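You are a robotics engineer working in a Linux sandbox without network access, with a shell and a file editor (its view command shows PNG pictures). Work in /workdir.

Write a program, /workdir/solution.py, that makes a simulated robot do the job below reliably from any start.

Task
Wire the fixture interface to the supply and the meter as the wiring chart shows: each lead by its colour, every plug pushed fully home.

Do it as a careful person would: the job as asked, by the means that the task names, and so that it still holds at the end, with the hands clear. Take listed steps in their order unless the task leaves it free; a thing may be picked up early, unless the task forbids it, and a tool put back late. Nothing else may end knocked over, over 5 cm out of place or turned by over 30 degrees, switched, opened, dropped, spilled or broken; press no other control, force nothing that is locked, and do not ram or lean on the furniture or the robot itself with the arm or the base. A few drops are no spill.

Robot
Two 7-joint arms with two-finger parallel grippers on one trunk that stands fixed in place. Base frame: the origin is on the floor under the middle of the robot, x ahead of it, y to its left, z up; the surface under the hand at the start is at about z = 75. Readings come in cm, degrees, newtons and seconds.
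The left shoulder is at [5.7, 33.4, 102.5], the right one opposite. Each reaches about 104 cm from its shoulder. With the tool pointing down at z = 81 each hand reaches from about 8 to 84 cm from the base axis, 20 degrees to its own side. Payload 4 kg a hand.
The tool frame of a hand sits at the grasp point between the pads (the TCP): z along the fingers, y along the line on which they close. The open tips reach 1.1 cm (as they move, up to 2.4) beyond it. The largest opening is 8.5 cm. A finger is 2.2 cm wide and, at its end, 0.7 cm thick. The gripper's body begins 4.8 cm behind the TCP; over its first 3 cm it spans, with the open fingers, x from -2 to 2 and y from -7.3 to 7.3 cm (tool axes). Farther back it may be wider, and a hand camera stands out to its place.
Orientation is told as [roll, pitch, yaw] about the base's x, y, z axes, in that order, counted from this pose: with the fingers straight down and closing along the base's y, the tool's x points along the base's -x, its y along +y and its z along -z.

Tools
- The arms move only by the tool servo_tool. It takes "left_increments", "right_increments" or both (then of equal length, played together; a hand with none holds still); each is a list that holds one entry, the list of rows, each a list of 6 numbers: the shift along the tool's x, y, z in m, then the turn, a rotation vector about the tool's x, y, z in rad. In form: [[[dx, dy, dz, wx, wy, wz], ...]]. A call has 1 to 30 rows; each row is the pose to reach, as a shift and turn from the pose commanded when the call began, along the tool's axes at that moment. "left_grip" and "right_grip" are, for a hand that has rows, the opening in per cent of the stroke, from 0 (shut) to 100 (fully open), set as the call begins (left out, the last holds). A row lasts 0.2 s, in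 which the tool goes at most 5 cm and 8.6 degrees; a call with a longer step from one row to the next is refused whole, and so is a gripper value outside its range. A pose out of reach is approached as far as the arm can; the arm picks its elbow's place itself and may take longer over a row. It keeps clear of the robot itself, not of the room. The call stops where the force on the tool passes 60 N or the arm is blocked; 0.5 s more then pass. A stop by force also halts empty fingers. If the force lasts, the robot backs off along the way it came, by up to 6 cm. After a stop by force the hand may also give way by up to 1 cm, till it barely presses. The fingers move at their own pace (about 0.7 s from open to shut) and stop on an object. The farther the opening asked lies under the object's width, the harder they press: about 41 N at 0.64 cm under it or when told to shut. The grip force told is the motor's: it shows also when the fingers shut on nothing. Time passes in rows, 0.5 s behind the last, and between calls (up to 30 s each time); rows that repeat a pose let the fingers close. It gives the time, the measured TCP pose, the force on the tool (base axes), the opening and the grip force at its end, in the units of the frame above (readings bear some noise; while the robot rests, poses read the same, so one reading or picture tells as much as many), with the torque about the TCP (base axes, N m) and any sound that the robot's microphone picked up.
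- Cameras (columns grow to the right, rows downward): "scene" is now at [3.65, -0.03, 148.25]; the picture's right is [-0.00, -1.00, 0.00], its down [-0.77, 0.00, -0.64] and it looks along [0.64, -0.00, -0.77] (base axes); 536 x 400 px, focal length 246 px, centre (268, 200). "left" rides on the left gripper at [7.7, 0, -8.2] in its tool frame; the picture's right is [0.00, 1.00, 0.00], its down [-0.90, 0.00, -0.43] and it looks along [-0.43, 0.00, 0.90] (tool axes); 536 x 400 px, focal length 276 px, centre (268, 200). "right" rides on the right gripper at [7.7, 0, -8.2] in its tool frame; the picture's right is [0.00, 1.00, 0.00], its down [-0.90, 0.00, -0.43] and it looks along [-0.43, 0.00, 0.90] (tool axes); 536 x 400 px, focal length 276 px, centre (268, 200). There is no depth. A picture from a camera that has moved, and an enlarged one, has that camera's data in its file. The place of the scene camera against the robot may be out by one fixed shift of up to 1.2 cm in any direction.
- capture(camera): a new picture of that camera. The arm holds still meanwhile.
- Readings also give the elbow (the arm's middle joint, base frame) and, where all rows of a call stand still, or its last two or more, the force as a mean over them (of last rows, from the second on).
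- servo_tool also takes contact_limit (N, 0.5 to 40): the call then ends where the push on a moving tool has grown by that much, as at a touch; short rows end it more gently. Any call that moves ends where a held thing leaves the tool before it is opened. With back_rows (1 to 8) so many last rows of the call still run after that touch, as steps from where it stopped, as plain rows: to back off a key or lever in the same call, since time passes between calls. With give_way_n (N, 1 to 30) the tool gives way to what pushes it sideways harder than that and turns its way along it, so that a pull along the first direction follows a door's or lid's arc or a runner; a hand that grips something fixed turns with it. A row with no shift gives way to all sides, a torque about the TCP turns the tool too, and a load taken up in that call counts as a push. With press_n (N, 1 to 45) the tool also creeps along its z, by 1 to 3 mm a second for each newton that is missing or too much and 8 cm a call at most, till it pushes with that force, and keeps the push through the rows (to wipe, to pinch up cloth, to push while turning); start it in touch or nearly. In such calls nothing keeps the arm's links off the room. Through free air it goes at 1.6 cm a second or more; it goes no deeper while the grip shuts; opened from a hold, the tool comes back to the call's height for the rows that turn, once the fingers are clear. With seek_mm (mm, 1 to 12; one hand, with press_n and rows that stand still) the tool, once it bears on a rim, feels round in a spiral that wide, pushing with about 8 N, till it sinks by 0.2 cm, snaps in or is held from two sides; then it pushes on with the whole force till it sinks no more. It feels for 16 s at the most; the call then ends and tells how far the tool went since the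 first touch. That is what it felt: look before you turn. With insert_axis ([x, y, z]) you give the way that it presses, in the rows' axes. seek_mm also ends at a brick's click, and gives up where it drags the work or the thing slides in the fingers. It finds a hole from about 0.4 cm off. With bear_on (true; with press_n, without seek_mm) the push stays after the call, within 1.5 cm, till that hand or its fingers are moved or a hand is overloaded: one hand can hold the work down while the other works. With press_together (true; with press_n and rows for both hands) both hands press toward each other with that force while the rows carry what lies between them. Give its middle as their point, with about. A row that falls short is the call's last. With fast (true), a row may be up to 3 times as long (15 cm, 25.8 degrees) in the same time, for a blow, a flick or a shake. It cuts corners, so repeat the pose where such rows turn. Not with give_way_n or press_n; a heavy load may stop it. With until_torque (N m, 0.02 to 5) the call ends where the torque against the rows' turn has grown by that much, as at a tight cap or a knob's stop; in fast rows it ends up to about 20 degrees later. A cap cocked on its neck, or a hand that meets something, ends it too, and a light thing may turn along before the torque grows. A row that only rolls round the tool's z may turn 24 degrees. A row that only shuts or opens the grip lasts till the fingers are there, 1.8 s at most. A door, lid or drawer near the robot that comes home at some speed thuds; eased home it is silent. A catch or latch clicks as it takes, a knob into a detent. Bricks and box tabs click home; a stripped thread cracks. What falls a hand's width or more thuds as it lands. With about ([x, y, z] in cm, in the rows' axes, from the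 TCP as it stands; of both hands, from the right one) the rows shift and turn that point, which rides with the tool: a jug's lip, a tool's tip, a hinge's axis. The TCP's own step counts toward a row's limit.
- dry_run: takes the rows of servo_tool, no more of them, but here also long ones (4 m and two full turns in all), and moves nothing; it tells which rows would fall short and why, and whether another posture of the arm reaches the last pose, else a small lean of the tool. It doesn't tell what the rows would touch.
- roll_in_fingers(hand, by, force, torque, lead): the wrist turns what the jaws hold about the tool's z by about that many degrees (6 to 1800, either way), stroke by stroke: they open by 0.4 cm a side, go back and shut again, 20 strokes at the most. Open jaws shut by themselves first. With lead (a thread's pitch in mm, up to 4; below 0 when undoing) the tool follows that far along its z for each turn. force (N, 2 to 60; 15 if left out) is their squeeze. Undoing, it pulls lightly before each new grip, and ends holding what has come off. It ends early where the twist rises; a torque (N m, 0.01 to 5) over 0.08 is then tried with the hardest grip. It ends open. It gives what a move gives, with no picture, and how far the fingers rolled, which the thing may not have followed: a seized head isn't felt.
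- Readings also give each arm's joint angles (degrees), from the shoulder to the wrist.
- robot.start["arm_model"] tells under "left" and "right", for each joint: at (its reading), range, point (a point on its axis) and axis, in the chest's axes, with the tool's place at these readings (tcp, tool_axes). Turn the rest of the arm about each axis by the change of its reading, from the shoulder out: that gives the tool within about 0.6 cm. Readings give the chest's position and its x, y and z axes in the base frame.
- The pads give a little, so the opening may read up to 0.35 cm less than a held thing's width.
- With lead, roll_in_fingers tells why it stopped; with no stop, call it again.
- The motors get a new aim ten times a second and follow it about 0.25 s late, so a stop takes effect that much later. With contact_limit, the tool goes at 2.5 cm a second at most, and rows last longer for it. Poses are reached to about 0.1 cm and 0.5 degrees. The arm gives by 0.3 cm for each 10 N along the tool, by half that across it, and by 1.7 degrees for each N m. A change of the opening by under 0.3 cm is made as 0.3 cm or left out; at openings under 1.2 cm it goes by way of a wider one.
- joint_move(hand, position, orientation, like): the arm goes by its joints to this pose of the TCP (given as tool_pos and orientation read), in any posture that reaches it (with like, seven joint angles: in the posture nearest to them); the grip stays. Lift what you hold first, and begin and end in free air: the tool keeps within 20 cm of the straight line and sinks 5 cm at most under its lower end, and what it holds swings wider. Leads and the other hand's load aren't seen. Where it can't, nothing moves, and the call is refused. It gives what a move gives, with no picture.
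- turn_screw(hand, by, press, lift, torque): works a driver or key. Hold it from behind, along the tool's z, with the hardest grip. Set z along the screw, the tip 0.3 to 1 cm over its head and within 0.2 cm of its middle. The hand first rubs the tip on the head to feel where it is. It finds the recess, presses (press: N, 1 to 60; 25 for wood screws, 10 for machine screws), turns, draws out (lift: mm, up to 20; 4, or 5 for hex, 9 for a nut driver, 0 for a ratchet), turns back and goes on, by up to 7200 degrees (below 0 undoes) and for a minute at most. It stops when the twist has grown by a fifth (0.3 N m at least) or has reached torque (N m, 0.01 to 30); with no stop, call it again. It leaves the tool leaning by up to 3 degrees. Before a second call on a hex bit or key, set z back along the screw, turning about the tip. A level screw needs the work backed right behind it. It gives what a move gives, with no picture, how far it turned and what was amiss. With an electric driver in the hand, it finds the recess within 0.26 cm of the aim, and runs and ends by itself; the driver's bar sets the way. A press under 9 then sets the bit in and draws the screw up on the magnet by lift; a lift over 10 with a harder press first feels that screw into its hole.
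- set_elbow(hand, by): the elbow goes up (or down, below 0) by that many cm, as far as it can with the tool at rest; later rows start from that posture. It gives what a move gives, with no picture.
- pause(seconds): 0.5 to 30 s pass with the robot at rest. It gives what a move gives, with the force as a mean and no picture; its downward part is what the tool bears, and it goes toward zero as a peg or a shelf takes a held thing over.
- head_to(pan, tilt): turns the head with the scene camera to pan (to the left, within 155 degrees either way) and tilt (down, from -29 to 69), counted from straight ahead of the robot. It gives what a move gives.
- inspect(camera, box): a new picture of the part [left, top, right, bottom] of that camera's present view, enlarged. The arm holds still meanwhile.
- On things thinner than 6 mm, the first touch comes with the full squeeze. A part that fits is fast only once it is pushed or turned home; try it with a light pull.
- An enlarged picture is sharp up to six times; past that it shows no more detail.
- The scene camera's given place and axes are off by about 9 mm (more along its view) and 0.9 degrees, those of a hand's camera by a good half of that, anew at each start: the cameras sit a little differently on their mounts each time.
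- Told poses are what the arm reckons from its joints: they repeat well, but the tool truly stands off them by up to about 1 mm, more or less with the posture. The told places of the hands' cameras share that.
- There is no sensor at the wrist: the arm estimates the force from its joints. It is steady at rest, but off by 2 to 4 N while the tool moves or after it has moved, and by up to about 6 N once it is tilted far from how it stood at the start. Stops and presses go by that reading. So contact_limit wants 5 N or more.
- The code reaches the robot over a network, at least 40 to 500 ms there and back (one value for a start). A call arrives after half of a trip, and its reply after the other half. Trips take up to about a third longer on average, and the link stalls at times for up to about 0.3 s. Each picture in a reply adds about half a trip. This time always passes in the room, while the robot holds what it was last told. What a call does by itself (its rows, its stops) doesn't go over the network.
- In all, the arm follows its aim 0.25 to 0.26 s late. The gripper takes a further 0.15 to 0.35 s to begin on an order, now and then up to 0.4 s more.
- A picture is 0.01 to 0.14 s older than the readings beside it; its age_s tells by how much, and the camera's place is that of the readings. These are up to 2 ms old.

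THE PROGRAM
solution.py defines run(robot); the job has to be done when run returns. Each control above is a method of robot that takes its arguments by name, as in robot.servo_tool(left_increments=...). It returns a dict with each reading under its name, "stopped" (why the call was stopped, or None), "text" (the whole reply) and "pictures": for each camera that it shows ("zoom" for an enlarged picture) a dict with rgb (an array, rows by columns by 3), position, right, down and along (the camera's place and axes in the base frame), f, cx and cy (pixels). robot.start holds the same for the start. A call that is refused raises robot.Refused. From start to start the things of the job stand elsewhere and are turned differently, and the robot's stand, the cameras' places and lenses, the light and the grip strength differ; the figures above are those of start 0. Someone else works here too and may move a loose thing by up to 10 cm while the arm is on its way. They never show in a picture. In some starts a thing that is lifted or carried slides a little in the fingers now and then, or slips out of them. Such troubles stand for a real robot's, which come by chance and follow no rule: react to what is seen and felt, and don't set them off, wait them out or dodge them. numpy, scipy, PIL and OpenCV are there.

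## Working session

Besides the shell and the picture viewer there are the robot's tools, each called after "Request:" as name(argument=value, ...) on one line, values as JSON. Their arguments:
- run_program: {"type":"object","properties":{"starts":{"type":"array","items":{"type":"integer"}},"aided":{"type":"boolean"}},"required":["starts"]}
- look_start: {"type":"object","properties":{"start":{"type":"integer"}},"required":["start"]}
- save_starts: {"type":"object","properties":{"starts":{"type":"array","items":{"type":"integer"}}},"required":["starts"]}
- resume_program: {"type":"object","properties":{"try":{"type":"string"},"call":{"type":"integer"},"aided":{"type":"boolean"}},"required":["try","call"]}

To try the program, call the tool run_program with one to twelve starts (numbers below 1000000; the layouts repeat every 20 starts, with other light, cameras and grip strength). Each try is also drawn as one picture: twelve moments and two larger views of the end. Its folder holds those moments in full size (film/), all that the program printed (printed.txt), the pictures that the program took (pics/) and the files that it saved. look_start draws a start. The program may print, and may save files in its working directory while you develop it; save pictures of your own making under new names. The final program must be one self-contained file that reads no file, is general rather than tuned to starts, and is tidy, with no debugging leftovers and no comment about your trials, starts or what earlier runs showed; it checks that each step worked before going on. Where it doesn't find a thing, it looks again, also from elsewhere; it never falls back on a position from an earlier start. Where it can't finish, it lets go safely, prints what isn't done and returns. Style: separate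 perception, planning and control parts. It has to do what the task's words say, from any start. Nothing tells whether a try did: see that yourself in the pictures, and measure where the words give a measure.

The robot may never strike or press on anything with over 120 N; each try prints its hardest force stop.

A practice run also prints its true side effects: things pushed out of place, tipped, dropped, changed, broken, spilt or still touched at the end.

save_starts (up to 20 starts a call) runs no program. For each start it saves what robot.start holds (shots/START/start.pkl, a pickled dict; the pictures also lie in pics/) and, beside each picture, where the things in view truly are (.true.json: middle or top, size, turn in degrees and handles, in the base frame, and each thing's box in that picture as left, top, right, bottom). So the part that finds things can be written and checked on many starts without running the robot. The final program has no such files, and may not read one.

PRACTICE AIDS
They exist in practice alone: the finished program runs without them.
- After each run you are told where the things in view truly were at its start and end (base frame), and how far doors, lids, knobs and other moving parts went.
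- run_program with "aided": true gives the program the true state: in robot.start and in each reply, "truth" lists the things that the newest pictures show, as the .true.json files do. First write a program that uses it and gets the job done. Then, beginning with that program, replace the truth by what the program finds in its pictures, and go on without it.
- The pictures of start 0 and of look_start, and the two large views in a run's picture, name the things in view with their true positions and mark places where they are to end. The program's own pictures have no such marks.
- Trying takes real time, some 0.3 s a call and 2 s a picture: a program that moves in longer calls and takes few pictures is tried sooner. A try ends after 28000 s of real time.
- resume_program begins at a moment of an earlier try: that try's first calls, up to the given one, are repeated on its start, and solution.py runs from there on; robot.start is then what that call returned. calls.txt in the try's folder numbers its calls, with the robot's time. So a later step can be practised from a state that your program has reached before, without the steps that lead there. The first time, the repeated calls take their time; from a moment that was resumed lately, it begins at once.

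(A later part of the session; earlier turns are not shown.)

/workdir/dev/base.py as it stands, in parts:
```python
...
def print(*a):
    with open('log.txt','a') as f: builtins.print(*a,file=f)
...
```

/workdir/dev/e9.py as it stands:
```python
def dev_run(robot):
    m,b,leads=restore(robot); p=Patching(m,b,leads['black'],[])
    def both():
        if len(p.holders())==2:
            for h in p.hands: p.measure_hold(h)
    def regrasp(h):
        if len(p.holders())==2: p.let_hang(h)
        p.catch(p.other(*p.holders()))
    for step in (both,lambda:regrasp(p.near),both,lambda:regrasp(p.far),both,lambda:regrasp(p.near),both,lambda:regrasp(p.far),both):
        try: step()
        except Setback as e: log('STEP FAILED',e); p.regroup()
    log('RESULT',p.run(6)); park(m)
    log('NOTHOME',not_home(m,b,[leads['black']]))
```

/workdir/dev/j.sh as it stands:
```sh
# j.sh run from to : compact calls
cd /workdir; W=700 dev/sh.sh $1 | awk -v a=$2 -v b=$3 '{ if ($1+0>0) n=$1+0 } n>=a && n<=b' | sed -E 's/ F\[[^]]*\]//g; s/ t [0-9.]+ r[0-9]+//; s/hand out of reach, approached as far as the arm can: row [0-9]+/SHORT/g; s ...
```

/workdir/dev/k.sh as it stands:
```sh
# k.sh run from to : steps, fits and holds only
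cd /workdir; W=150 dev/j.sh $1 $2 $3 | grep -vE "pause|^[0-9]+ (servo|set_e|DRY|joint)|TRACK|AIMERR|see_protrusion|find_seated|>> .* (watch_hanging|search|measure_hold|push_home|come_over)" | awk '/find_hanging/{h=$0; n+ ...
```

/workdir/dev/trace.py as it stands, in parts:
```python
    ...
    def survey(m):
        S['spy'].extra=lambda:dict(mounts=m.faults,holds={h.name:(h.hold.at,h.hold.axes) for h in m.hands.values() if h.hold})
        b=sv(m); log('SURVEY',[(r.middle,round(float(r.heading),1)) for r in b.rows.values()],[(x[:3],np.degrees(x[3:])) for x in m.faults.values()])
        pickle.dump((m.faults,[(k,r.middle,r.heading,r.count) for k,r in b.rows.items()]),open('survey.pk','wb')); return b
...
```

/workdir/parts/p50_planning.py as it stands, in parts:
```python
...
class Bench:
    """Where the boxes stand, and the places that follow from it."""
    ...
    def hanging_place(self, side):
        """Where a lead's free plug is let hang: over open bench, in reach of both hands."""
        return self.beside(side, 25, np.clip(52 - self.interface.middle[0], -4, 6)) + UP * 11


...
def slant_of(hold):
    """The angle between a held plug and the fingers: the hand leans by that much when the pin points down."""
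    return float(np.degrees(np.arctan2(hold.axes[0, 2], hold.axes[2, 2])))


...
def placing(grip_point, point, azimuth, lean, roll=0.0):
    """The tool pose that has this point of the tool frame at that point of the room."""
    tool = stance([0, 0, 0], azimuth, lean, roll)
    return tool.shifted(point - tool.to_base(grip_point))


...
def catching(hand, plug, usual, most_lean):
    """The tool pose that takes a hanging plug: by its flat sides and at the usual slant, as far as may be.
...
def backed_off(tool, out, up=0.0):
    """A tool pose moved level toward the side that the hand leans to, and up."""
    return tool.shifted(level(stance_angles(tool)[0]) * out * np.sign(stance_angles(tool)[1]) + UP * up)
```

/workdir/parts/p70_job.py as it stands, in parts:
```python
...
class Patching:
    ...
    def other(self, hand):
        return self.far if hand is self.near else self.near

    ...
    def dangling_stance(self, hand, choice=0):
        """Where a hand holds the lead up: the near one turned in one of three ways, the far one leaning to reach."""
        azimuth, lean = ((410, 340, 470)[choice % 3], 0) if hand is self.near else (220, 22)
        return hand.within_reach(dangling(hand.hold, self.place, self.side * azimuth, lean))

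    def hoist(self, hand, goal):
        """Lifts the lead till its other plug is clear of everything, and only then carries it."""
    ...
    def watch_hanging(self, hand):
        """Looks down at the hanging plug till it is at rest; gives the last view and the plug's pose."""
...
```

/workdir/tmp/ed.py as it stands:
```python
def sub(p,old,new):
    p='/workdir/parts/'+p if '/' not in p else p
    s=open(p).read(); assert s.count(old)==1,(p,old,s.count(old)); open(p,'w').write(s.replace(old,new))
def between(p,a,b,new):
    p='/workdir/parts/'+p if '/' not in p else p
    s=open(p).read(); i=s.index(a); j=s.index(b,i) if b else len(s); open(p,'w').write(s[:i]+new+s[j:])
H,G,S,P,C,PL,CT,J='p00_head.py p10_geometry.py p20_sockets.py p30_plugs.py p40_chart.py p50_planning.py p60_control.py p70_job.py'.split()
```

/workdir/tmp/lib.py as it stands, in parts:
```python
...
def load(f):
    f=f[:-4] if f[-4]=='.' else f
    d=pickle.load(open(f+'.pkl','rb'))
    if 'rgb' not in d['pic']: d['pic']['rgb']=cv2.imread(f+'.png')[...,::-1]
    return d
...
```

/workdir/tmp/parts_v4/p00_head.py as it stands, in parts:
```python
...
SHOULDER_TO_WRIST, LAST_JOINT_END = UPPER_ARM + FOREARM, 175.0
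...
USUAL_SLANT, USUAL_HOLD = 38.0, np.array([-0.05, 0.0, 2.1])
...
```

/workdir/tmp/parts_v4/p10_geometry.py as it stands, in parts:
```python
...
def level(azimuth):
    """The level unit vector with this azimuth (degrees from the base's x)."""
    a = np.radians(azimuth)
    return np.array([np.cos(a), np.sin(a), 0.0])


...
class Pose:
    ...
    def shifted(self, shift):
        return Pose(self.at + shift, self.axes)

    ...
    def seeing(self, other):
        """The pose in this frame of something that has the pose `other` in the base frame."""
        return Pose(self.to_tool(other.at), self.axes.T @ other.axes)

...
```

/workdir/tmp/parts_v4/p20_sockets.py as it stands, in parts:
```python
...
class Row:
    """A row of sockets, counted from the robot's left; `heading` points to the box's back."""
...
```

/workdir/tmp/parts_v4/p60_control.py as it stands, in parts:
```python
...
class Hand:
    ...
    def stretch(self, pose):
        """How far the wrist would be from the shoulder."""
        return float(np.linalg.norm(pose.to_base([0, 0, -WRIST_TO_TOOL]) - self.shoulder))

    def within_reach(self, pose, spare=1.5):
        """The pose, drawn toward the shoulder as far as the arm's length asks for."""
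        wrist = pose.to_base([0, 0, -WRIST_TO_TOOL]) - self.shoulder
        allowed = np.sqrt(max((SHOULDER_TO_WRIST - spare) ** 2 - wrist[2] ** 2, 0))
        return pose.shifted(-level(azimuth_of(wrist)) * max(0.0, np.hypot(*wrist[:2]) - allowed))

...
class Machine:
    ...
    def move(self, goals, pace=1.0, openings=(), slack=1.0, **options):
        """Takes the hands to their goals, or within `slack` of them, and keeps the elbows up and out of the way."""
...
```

```bash
cd /workdir && cat > tmp/p11.py <<'E'
exec(open('/workdir/tmp/ed.py').read())
between(PL,'def catching(','def backed_off(','''def catching(hand, plug, usual, most_lean):
    """The tool pose that takes a hanging plug: by its flat sides and at the usual slant, as far as may be.

    A steeper hand than the usual one would push the cord aside.
    """
    def option(turn, roll):
        tilt = np.degrees(np.arcsin(plug.axes[:, 2] @ level(usual + turn)))
        tool = placing(USUAL_HOLD, plug.at, usual + turn, np.clip(USUAL_SLANT - tilt, 40, most_lean), roll)
        hold = tool.seeing(plug)
        sideways = np.degrees(np.arcsin(abs(hold.axes[1, 2])))
        out_of_square = np.degrees(np.arccos(min(1.0, np.abs(hold.axes[1, :2]).max())))
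        return (out_of_square + sideways + 0.4 * abs(roll) + 3 * max(0.0, abs(slant_of(hold) - USUAL_SLANT) - 6)
                + 100 * max(0.0, hand.stretch(tool) - SHOULDER_TO_WRIST + 1.5)), tool

    return min((option(*angles) for angles in product(range(-20, 21, 5), range(-30, 31, 10))),
               key=lambda option: option[0])[1]


''')
between(J,'    def catch(self','        machine.move({hand: backed_off(self.catching','''    def present(self, hand):
        """The other hand holds the lead up, shifts and turns it till its plug hangs handily for this one."""
        holder, choice = self.other(hand), self.attempt // 3
        goal = self.dangling_stance(holder, choice)
        for _ in range(4):
            self.hoist(holder, goal)
            view, plug = self.watch_hanging(hand)
            if np.linalg.norm(plug.at - self.place) > 5:
                goal = holder.within_reach(goal.shifted(self.place - plug.at))
            elif abs(slant_of(self.catching(hand, plug).seeing(plug)) - USUAL_SLANT) > 9:
                choice += 1
                goal = self.dangling_stance(holder, choice)
            else:
                break
        return view, plug

    def catch(self, hand):
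        machine = self.machine
        above, plug = self.present(hand)
''')
E
python tmp/p11.py; cat > tmp/t20.py <<'E'
exec(open('/workdir/tmp/lib.py').read())
R=pickle.load(open('/workdir/tmp/t15.pk','rb')); last={}
for r in R: last[r[0],r[2]]=r
D=[]
for (n,c),r in last.items():
    _,rr=pickle.load(open(f'/workdir/runs/032_start{n}/survey.pk','rb')); b=Bench({k:Row(m,h,c) for k,m,h,c in rr}); side=1 if c in('black','orange','red','yellow') else -1
    D.append((r[4]-b.hanging_place(side))*[1,side,1])
D=np.array(D); print(np.percentile(D,[0,10,50,90,100],axis=0)); print(np.sort(np.linalg.norm(D,axis=1))[-12:])
E
python tmp/t20.py; dev/build.sh dev/log.py tmp/res.py dev/e9.py dev/trace.py
```

```text
[[-1.33 -0.66 -1.  ]
 [-0.61 -0.3  -0.76]
 [-0.14  0.37 -0.39]
 [ 0.76  0.79 -0.07]
 [ 2.53  3.93  3.2 ]]
[1.17 1.18 1.19 1.22 1.27 1.47 2.07 2.17 2.18 2.23 2.75 5.17]
1780 solution.py
```

Request:
resume_program(try="032_start24", call=75)

```text
start 24: the program ran to its end; ended at 361 s after 170 calls; force stops 0; side effects: none; picture: runs/041_start24/film.png
truly, at the start (base frame, cm): yellow patch lead middle [60.5, 34.6, 75.3]; yellow patch plug middle [58.5, 25.9, 75.6], turned -179.0 degrees; yellow patch plug middle [62.7, 25.9, 75.6], turned -179.0 degrees; red patch lead middle [43.9, 30.9, 75.3]; red patch plug middle [40.0, 22.9, 75.6], turned 168.0 degrees; red patch plug middle [44.1, 22.0, 75.6], turned 168.0 degrees; orange patch lead middle [68.2, 33.0, 75.3]; orange patch plug middle [65.8, 24.4, 75.6], turned 178.0 degrees; orange patch plug middle [70.0, 24.2, 75.6], turned 178.0 degrees; black patch lead middle [50.2, 35.5, 75.3]; black patch plug middle [50.1, 26.6, 75.6], turned -167.0 degrees; black patch plug middle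 [54.2, 27.5, 75.6], turned -168.0 degrees; blue patch lead middle [61.4, -34.8, 75.3]; blue patch plug middle [56.7, -27.1, 75.6], turned 18.0 degrees; blue patch plug middle [60.7, -25.9, 75.6], turned 18.0 degrees; green patch lead middle [41.6, -34.8, 75.3]
truly, at the end (base frame, cm): yellow patch lead middle [60.5, 34.6, 75.3]; yellow patch plug middle [58.5, 25.9, 75.6], turned -179.0 degrees; yellow patch plug middle [62.7, 25.9, 75.6], turned -179.0 degrees; red patch lead middle [43.9, 30.9, 75.3]; red patch plug middle [40.0, 22.9, 75.6], turned 168.0 degrees; red patch plug middle [44.1, 22.0, 75.6], turned 168.0 degrees; orange patch lead middle [68.2, 33.0, 75.3]; black patch lead middle [54.3, 5.5, 82.9]; black patch plug middle [61.5, 2.9, 80.9], turned -90.0 degrees; blue patch lead middle [61.4, -34.8, 75.3]; blue patch plug middle [56.7, -27.1, 75.6], turned 18.0 degrees; blue patch plug middle [60.7, -25.9, 75.6], turned 18.0 degrees; green patch lead middle [41.6, -34.8, 75.3]; green patch plug middle [38.1, -26.6, 75.6], turned 9.0 degrees; green patch plug middle [42.2, -25.9, 75.6], turned 9.0 degrees; white patch lead middle [73.4, -30.1, 75.3]
```

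```bash
cd /workdir && dev/k.sh runs/041_start24 0 500 | cut -c1-110 | grep -vE ">> black hoist|find_held" | head -70; grep -E "grip': 0.0" runs/041_start24/log.txt | cut -c1-150
```

```text
   HOLD right [-0.09 -0.09  1.96] slant 37.8 w 1.33 ready True
   HOLD left [-0.5   0.    2.33] slant 51.9 w 1.27 ready True
>> black let_hang left
>> black catch left
   FIT find_hanging black q0.95 [50.82 23.82 85.41] tilt 31.3 az -107  x3
   FIT fit_hanging black q0.91 [50.8  24.1  85.83] tilt 30.4 az 74 
   HOLD left [ 0.03 -0.    2.1 ] slant 34.8 w 1.33 ready True
   HOLD right [-0.03 -0.1   2.  ] slant 37.9 w 1.27 ready True
   HOLD left [0.05 0.03 2.06] slant 39.2 w 1.33 ready True
>> black let_hang right
>> black catch right
   FIT find_hanging black q0.98 [52.1  24.15 86.42] tilt 33.1 az 50  x3
   FIT find_hanging black q0.98 [52.23 24.33 86.38] tilt 34.5 az -19  x3
   FIT fit_hanging black q0.90 [51.98 24.21 86.68] tilt 34.7 az 70 
   HOLD right [-0.02  0.12  2.09] slant 38.1 w 1.33 ready True
   HOLD right [ 0.19 -0.1   1.92] slant 39.6 w 1.33 ready True
   HOLD left [ 0.06 -0.    2.02] slant 38.6 w 1.33 ready True
>> black let_hang left
>> black catch left
   FIT find_hanging black q0.89 [51.85 20.73 87.3 ] tilt 29.7 az 15  x10
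   FIT fit_hanging black q0.94 [51.7  20.03 86.44] tilt 33.1 az 6 
   HOLD left [-0.06  0.03  2.01] slant 41.7 w 1.33 ready True
   HOLD right [ 0.15 -0.07  1.87] slant 39.5 w 1.33 ready True
   HOLD left [-0.06 -0.01  2.03] slant 44.6 w 1.33 ready True
>> black let_hang right
>> black catch right
   FIT find_hanging black q0.95 [51.41 26.66 86.67] tilt 40.8 az 10  x3
   FIT find_hanging black q0.88 [51.42 23.55 89.22] tilt 41.8 az -3  x4
   FIT find_hanging black q0.98 [49.77 24.49 86.71] tilt 43.3 az -4  x3
   FIT fit_hanging black q0.91 [49.38 24.08 87.15] tilt 42.4 az -5 
   HOLD right [-0.14 -0.03  2.1 ] slant 44.2 w 1.33 ready True
   HOLD right [-0.12 -0.08  2.35] slant 43.5 w 1.33 ready True
   HOLD left [ 0.02 -0.02  2.16] slant 50.1 w 1.27 ready True
   HOLD left [0.   0.   2.16] slant 50.4 w 1.27 ready True
   HOLD right [-0.15 -0.06  2.33] slant 43.3 w 1.27 ready True
>> black plug_in
   PROUD right -0.08
   PROUD left -0.02
RESULT True
FINAL done 1 not home []
NOTHOME []
22 servo t 156.9 r35 {'left_grip': 0.0} L [51.26,25.95,86.82] [-0.1,-65.1,-104.7] F[1.1,-0.4,2.8] w1.33/30 J[-15,59,10,81,-53,96,-26] left joints allo
54 servo t 202.8 r89 {'right_grip': 0.0} R [50.48,23.46,87.96] [-43.1,-43.2,77.1] F[-0.5,1.9,-1.1] w1.33/30 J[74,49,14,94,106,28,72] right joints allo
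91 servo t 247.6 r142 {'left_grip': 0.0} L [52.27,21.46,87.84] [-36.9,-34.1,-62.1] F[-0.7,-0.8,2.8] w1.33/30 J[2,52,21,79,-50,93,-71] left joints allo
135 servo t 309.2 r211 {'right_grip': 0.0} R [47.97,23.27,88.5] [37.4,-33.6,-18.0] F[-3.3,2.1,0.0] w1.33/30 J[78,44,27,98,-37,-5,146] right joints all
```

```bash
cd /workdir; ls; wc -l parts/*; cat dev/build.sh; ls runs | tail -20
```

```text
__pycache__
dev
parts
pics
runs
shots
solution.py
start0
tmp
   69 parts/p00_head.py
  161 parts/p10_geometry.py
  172 parts/p20_sockets.py
  274 parts/p30_plugs.py
   65 parts/p40_chart.py
  176 parts/p50_planning.py
  266 parts/p60_control.py
  477 parts/p70_job.py
 1660 total
#!/bin/bash
# usage: build.sh [overlay files...]
cd /workdir; cat parts/p*.py "$@" > solution.py; python -m py_compile solution.py && wc -l solution.py
032_start21
032_start22
032_start23
032_start24
032_start27
032_start32
032_start33
032_start34
032_start35
032_start36
032_start37
033_start24
034_start32
035_start32
036_start32
037_start24
038_start24
039_start24
040_start24
041_start24
```

```bash
cd /workdir; cat parts/p00_head.py parts/p10_geometry.py parts/p20_sockets.py
```

```text
"""Wires the fixture interface to the supply and the meter as the wiring chart shows."""

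from contextlib import suppress
from copy import copy
from dataclasses import dataclass
from itertools import permutations, product

import cv2
import numpy as np
from scipy import ndimage
from scipy.optimize import least_squares, linear_sum_assignment
from scipy.spatial.distance import cdist
from scipy.spatial.transform import Rotation
from scipy.special import erf

UP = np.array([0.0, 0.0, 1.0])

# Sockets and boxes (all lengths in cm)
SOCKET_COUNTS = {"interface": 10, "supply": 4, "meter": 4}
INSTRUMENT_SIDES = {"supply": 1, "meter": -1}
SOCKET_PITCH = 3.4
HOLE_RADIUS, BRASS_RADIUS, COLLAR_RADIUS = 0.21, 0.47, 0.83
BOX_HEIGHT = 4.8
BENCH_GUESS = 75.0
CHART_BEHIND, CHART_LEAN, DOT_RADIUS = 9.0, 15.0, 0.6

# How far a camera may sit off on its mount (cm, rad), and a joint off its zero (rad)
FAULT_SPREAD = np.r_[np.full(3, 0.6), np.full(3, 0.012), np.full(7, 0.0015)]
RING_NOISE = 0.025

# Plugs and leads
BODY_LENGTH, BODY_WIDTH, BODY_ROUNDING = 2.75, 1.3, 0.2
PIN_LENGTH, BOOT_LENGTH = 1.4, 0.85
HANGING_LENGTH, CORD_BEND = 27.7, 2.0
PIN_RADIUS, BOOT_RADII = 0.17, (0.43, 0.3)
TIP = np.array([0.0, 0.0, BODY_LENGTH / 2 + PIN_LENGTH])
HUES = {"red": (2, 10), "orange": (26, 10), "yellow": (52, 13), "green": (139, 28), "blue": (219, 18),
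        "purple": (267, 20)}
COLOURS = (*HUES, "black", "white")

# How far a guess of a plug's pose may be off: shifts (cm) and turns (degrees) in the plug's axes
LYING_SPREAD = np.array([0.05, 2.0, 2.0, 30.0, 2.0, 2.0])
PROPPED_SPREAD = np.array([0.6, 2.0, 2.0, 30.0, 15.0, 15.0])
SEATED_SPREAD = np.array([0.06, 0.06, 1.0, 2.0, 2.0, 10.0])
HANGING_SPREAD = np.array([3.0, 3.0, 1.5, 6.0, 6.0, 30.0])
HELD_SPREAD = np.array([1.0, 0.08, 1.0, 1.0, 10.0, 4.0])
EDGE_NOISE, VIEW_DISAGREEMENT = 0.05, 0.04
SURE = 0.55

# How far a plug may be seen to stand out (cm) and still be home, or still have its pin in the hole
HOME, IN_HOLE = 0.32, 1.05

# The robot
PLAIN_POSTURE = (-15.0, 12.0, -15.0, 85.0, 2.0, 85.0)
UPPER_ARM, FOREARM, WRIST_TO_TOOL = 42.1, 31.4, 31.0
SHOULDER_TO_WRIST, LAST_JOINT_END = UPPER_ARM + FOREARM, 175.0
STROKE, PAD_HALF_WIDTH, PAD_TIP = 8.5, 1.1, 2.4
USUAL_SLANT, USUAL_HOLD = 38.0, np.array([-0.05, 0.0, 2.1])
PICK_OPENING, CATCH_OPENING, RELEASE_OPENING = 2.6, 3.9, 2.3
PUSH, ARM_STIFFNESS = 24.0, 25.0
ROCKING = [(0, 0)] * 2 + [(0, -2), (0, -4), (2, -2.5), (2.5, 0), (2, 2.5), (0, 4), (-2, 2.5), (-2.5, 0), (-2, -2.5),
                          (0, -6), (0, 0), (0, 6), (0, 0)]
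ROW_CM, ROW_DEGREES, ROWS_PER_CALL = 4.2, 7.5, 30


class Setback(Exception):
    """A step didn't work; the job may still be taken up again from what the senses tell."""


# ============================================================================
# Geometry
# ============================================================================

def unit(v):
    v = np.asarray(v, float)
    return v / np.linalg.norm(v, axis=-1, keepdims=True)


def level(azimuth):
    """The level unit vector with this azimuth (degrees from the base's x)."""
    a = np.radians(azimuth)
    return np.array([np.cos(a), np.sin(a), 0.0])


def azimuth_of(v):
    return float(np.degrees(np.arctan2(v[1], v[0])))


def wrap(degrees):
    return (degrees + 180.0) % 360.0 - 180.0


def ramp(value, none, full):
    return np.clip((value - none) / (full - none), 0.0, 1.0)


def axes_from(z, x):
    """Axes (as columns) with this z, and their x as near to the given one as may be."""
    z = unit(z)
    x = unit(np.asarray(x, float) - z * (z @ x))
    return np.column_stack([x, np.cross(z, x), z])


@dataclass
class Pose:
    at: np.ndarray
    axes: np.ndarray

    def shifted(self, shift):
        return Pose(self.at + shift, self.axes)

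    def to_base(self, points):
        return self.at + np.asarray(points, float) @ self.axes.T

    def to_tool(self, points):
        return (np.asarray(points, float) - self.at) @ self.axes

    def carrying(self, other):
        """The pose in the base frame of something that has the pose `other` in this frame."""
        return Pose(self.to_base(other.at), self.axes @ other.axes)

    def seeing(self, other):
        """The pose in this frame of something that has the pose `other` in the base frame."""
        return Pose(self.to_tool(other.at), self.axes.T @ other.axes)

    def nudged(self, change):
        """Shifted by three numbers (cm) and turned by three more (rad), all in its own axes."""
        return self.carrying(Pose(np.asarray(change[:3], float), Rotation.from_rotvec(change[3:]).as_matrix()))

    def gap(self, other):
        """Distance (cm) and angle (degrees) to another pose."""
        return (float(np.linalg.norm(other.at - self.at)),
                float(np.degrees(Rotation.from_matrix(self.axes.T @ other.axes).magnitude())))


def stance(at, azimuth, lean=0.0, roll=0.0):
    """A tool pose with the camera toward `azimuth`, the hand leaning that way by `lean`, rolled about that line."""
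    return Pose(np.asarray(at, float),
                Rotation.from_euler("ZXY", [azimuth, roll, lean], degrees=True).as_matrix() * [1, -1, -1])


def stance_angles(pose):
    """Azimuth, lean and roll of a tool pose."""
    return Rotation.from_matrix(pose.axes * [1, -1, -1]).as_euler("ZXY", degrees=True)[[0, 2, 1]]


def plane_grid(centre, half, step, first=(1, 0, 0), second=(0, 1, 0)):
    """Points of a rectangle, `step` apart, as an array of rows and columns."""
    a, b = (np.arange(-round(h / step), round(h / step) + 1) * step for h in half)
    return (np.asarray(centre, float) + a[:, None, None] * np.asarray(first, float)
            + b[None, :, None] * np.asarray(second, float))


ORIGIN = Pose(np.zeros(3), np.eye(3))


class Linkage:
    """The joints of an arm."""

    def __init__(self, start, name):
        model = start["arm_model"][name]
        chest = Pose(np.array(start["chest position"], float), np.array(start["chest axes"], float).T)
        self.angles, self.points = np.array(model["at"], float), chest.to_base(model["point"])
        self.axes = unit(np.array(model["axis"], float) @ chest.axes.T)
        self.tool = chest.carrying(Pose(np.array(model["tcp"], float), np.array(model["tool_axes"], float).T))

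    def links(self, angles):
        """How each link, from the chest to the hand, is carried away from where the model has it."""
        links = [ORIGIN]
        for point, axis, change in zip(self.points, self.axes, np.radians(angles - self.angles)):
            turn = Rotation.from_rotvec(axis * change).as_matrix()
            links.append(links[-1].carrying(Pose(point - turn @ point, turn)))
        return links

    def tool_at(self, angles):
        return self.links(angles)[-1].carrying(self.tool)

    def twists(self, angles):
        """For each joint, the shift and turn (as for Pose.nudged at the origin) that a radian of it gives the hand."""
        return np.array([np.r_[np.cross(link.to_base(point), link.axes @ axis), link.axes @ axis]
                         for link, point, axis in zip(self.links(angles), self.points, self.axes)])


class View:
    """A picture and its pinhole camera.

    `faults` put the told camera right: a shift and a turn on its mount, then the zero errors of the seven joints
    that carry it, whose `twists` are those of the moment of the picture.
    """

    def __init__(self, picture, faults=np.zeros(13), twists=np.zeros((7, 6))):
        self.rgb = np.asarray(picture["rgb"], np.float32)
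        told = Rotation.from_matrix(np.column_stack([picture[k] for k in ("right", "down", "along")]))
        self.told, self.twists = Pose(np.asarray(picture["position"], float), told.as_matrix()), twists
        self.f = float(picture["f"])
        self.centre = np.array([picture["cx"], picture["cy"]], float) - 0.5
        self.size = np.array(self.rgb.shape[1::-1])
        self.correct(faults)

    def correct(self, faults):
        pose = ORIGIN.nudged(faults[6:] @ self.twists).carrying(self.told).nudged(faults[:6])
        self.at, self.axes = pose.at, pose.axes
        return self

    def project(self, points):
        d = (np.asarray(points, float) - self.at) @ self.axes
        return self.centre + self.f * d[..., :2] / np.maximum(d[..., 2:], 1e-3)

    def ray(self, pixels):
        flat = (np.asarray(pixels, float) - self.centre) / self.f
        return unit(np.concatenate([flat, np.ones(flat.shape[:-1] + (1,))], -1) @ self.axes.T)

    def on_plane(self, pixels, point, normal=UP):
        d = self.ray(pixels)
        return self.at + d * ((np.asarray(point) - self.at) @ normal / (d @ normal))[..., None]

    def shows(self, points):
        pixels = self.project(points)
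        return np.all((pixels >= 0) & (pixels <= self.size - 1), axis=-1)

    def sample(self, points, image=None):
        """The picture's values at a grid of points; zero where it doesn't show them."""
        pixels = np.clip(self.project(points), -1e4, 1e4).astype(np.float32)
        return cv2.remap(self.rgb if image is None else image, pixels[..., 0], pixels[..., 1],
                         cv2.INTER_LINEAR, borderMode=cv2.BORDER_CONSTANT)

    def pixel_size(self, point):
        return float(np.linalg.norm(np.asarray(point) - self.at)) / self.f


# ============================================================================
# Perception: sockets, and the faults of cameras and arms
# ============================================================================

def peak_offset(three):
    """Where the parabola through three values peaks, counted from the middle one."""
    bend = three[0] - 2 * three[1] + three[2]
    return float(np.clip(0.5 * (three[0] - three[2]) / bend, -1, 1)) if bend < 0 else 0.0


def peaks_of(match, least, grid, step):
    """The peaks of a match over a level grid: rows of x, y, z and the match."""
    peaks = (match == ndimage.maximum_filter(match, int(1.2 / step))) & (match > least)
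    found = []
    for i, j in np.argwhere(peaks[1:-1, 1:-1]) + 1:
        fine = [peak_offset(match[i - 1:i + 2, j]), peak_offset(match[i, j - 1:j + 2]), 0]
        found.append(np.r_[grid[i, j] + np.array(fine) * step, match[i, j]])
    return np.array(sorted(found, key=lambda peak: -peak[3])[:60]).reshape(-1, 4)


def find_rings(view, centre, half, step=0.06):
    """Sockets (brass rings in dark collars) on the level of `centre`: rows of x, y, z, match."""
    grid = plane_grid(centre, half, step)
    image = view.sample(grid)
    blur = max(0.04, 0.9 * view.pixel_size(centre)) * np.sqrt(2)
    n = int(np.ceil(COLLAR_RADIUS / step))
    radius = np.hypot(*np.mgrid[-n:n + 1, -n:n + 1]) * step
    inside = (radius <= COLLAR_RADIUS - 0.1 - 0.7 * blur).astype(np.float32)
    ring = erf((radius - HOLE_RADIUS) / blur) - erf((radius - BRASS_RADIUS) / blur)
    ring = (ring - (ring * inside).sum() / inside.sum()) * inside
    ring = (ring / np.linalg.norm(ring) / np.sqrt(inside.sum())).astype(np.float32)
    inside /= inside.sum()
    warm = image[..., :2].mean(-1)
    spread = cv2.filter2D(warm ** 2, -1, inside) - cv2.filter2D(warm, -1, inside) ** 2
    match = cv2.filter2D(warm, -1, ring) / np.sqrt(np.maximum(spread, 0) + 16)
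    brass = cv2.filter2D(warm - image[..., 2], -1, ring)
    return peaks_of(match * (brass > 2), 0.7, grid, step)


@dataclass
class Row:
    """A row of sockets, counted from the robot's left; `heading` points to the box's back."""
    middle: np.ndarray
    heading: float
    count: int

    @property
    def back(self):
        return level(self.heading)

    @property
    def left(self):
        return level(self.heading + 90)

    @property
    def frame(self):
        return Pose(self.middle, axes_from(UP, self.back))

    @property
    def half_length(self):
        return (self.count - 1) * SOCKET_PITCH / 2

    def sockets(self):
        return self.middle - np.outer(np.arange(self.count) - (self.count - 1) / 2, self.left) * SOCKET_PITCH


def find_row(rings, count):
    """The best row of `count` evenly spaced rings that runs across the bench, or None."""
    best, best_score = None, 0.0
    slots = np.arange(count)
    for a, b in permutations(rings, 2):
        span = b[:3] - a[:3]
        apart = int(round(np.linalg.norm(span) / SOCKET_PITCH))
        if not 1 <= apart < count or span[1] > -abs(span[0]) \
                or abs(np.linalg.norm(span) / apart / SOCKET_PITCH - 1) > 0.08:
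            continue
        for first in range(count - apart):
            points = a[:3] + np.outer(slots - first, span / apart)
            gaps = np.linalg.norm(points[:, None] - rings[None, :, :3], axis=2)
            near = gaps.min(1) < 0.35
            score = (rings[gaps.argmin(1), 3] - gaps.min(1))[near].sum()
            if near[0] and near[-1] and near.mean() >= 0.75 and score > best_score:
                best, best_score = Row(points.mean(0), azimuth_of(span) + 90, count), score
    return best


def find_rows(rings):
    """The row of the interface and, behind it, those of the supply and the meter; or None."""
    interface = find_row(rings, SOCKET_COUNTS["interface"])
    if interface is None:
        return None
    offset = rings[:, :3] - interface.middle
    behind = (offset @ interface.back > 5) & (offset @ interface.back < 20) & (np.abs(offset @ interface.left) < 24)
    rows = {"interface": interface}
    for box, side in INSTRUMENT_SIDES.items():
        rows[box] = find_row(rings[behind & (side * offset @ interface.left > 0)], SOCKET_COUNTS[box])
    return rows if all(rows.values()) else None


def all_sockets(rows):
    return np.vstack([row.sockets() for row in rows.values()])


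def match_sockets(view, sockets, slack):
    """Which of the sockets a view shows, its camera being up to `slack` off, and at which pixels."""
    low, high = sockets.min(0), sockets.max(0)
    rings = find_rings(view, (low + high) / 2, (high - low)[:2] / 2 + slack + 2)
    rings = rings[rings[:, 3] > 0.8]
    pixels = view.project(rings[:, :3])
    best, best_score = (np.zeros(0, int), np.zeros((0, 2))), 0.0
    for rise in np.linspace(-0.6, 0.6, 5) * slack:
        offsets = view.on_plane(pixels, low + UP * rise)[:, None, :2] - sockets[None, :, :2]
        for shift in offsets[np.linalg.norm(offsets, axis=2) < slack]:
            gaps = np.linalg.norm(offsets - shift, axis=2)
            near = gaps.min(1) < 0.7
            score = (1 - gaps.min(1)[near]).sum() - 0.2 * np.linalg.norm(shift)
            if score > best_score:
                best, best_score = (gaps.argmin(1)[near], pixels[near]), score
    return best


def track_row(view, rows, box, free):
    """A box's row as the view shows its `free` sockets: the known row, unless they are seen to stand elsewhere."""
    row = rows[box]
    rings = find_rings(view, row.middle, (13, 13 + row.count * SOCKET_PITCH / 2))
    others = all_sockets({name: other for name, other in rows.items() if name != box})
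    rings = rings[(rings[:, 3] > 0.85) & (cdist(rings[:, :3], others).min(1) > 0.8), :3]
    if not len(rings):
        return row

    def placed(x):
        return Row(row.middle + [x[0], x[1], 0], row.heading + x[2], row.count)

    def gaps(x):
        return cdist(placed(x).sockets()[free], rings).min(1)

    moves = [np.r_[(ring - socket)[:2], turn] for turn in range(-20, 21)
             for socket in placed([0, 0, turn]).sockets()[free] for ring in rings]
    move = max(moves, key=lambda x: ramp(gaps(x), 0.5, 0.1).sum() - np.linalg.norm(x) / 50)
    seen = gaps(move) < 0.4
    if seen.mean() < 0.7 or np.sum(gaps(np.zeros(3)) < 0.2) > 0.6 * seen.sum():
        return row
    return placed(least_squares(lambda x: np.r_[gaps(x)[seen], 0.01 * (x - move)], move + 0.01).x)


def adjust(rows, faults, sightings):
    """Socket rows and faults that explain the sightings (camera, view, indices, pixels) best, and the usual miss."""
    cameras = list(faults)
    spread = np.tile(FAULT_SPREAD, len(cameras))

    def unpack(x):
        new_rows = {box: Row(np.r_[x[3 * k:3 * k + 2], x[9]], x[3 * k + 2], row.count)
                    for k, (box, row) in enumerate(rows.items())}
        return new_rows, dict(zip(cameras, x[10:].reshape(len(cameras), -1)))

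    def misses(x):
        new_rows, new_faults = unpack(x)
        sockets = all_sockets(new_rows)
        return np.concatenate([(view.correct(new_faults[camera]).project(sockets[indices]) - pixels).ravel()
                               * view.pixel_size(sockets[0]) for camera, view, indices, pixels in sightings])

    def errors(x):
        """The misses, of which large ones count less, and how unlikely the faults are."""
        scaled = misses(x) / RING_NOISE
        return np.r_[scaled / (1 + scaled ** 2) ** 0.25, x[10:] / spread]

    first = np.concatenate([[*row.middle[:2], row.heading] for row in rows.values()]
                           + [[rows["interface"].middle[2]]] + list(faults.values()))
    fit = least_squares(errors, first, x_scale=np.r_[np.ones(10), spread], ftol=1e-4)
    return (*unpack(fit.x), float(np.median(np.abs(misses(fit.x)))))
```

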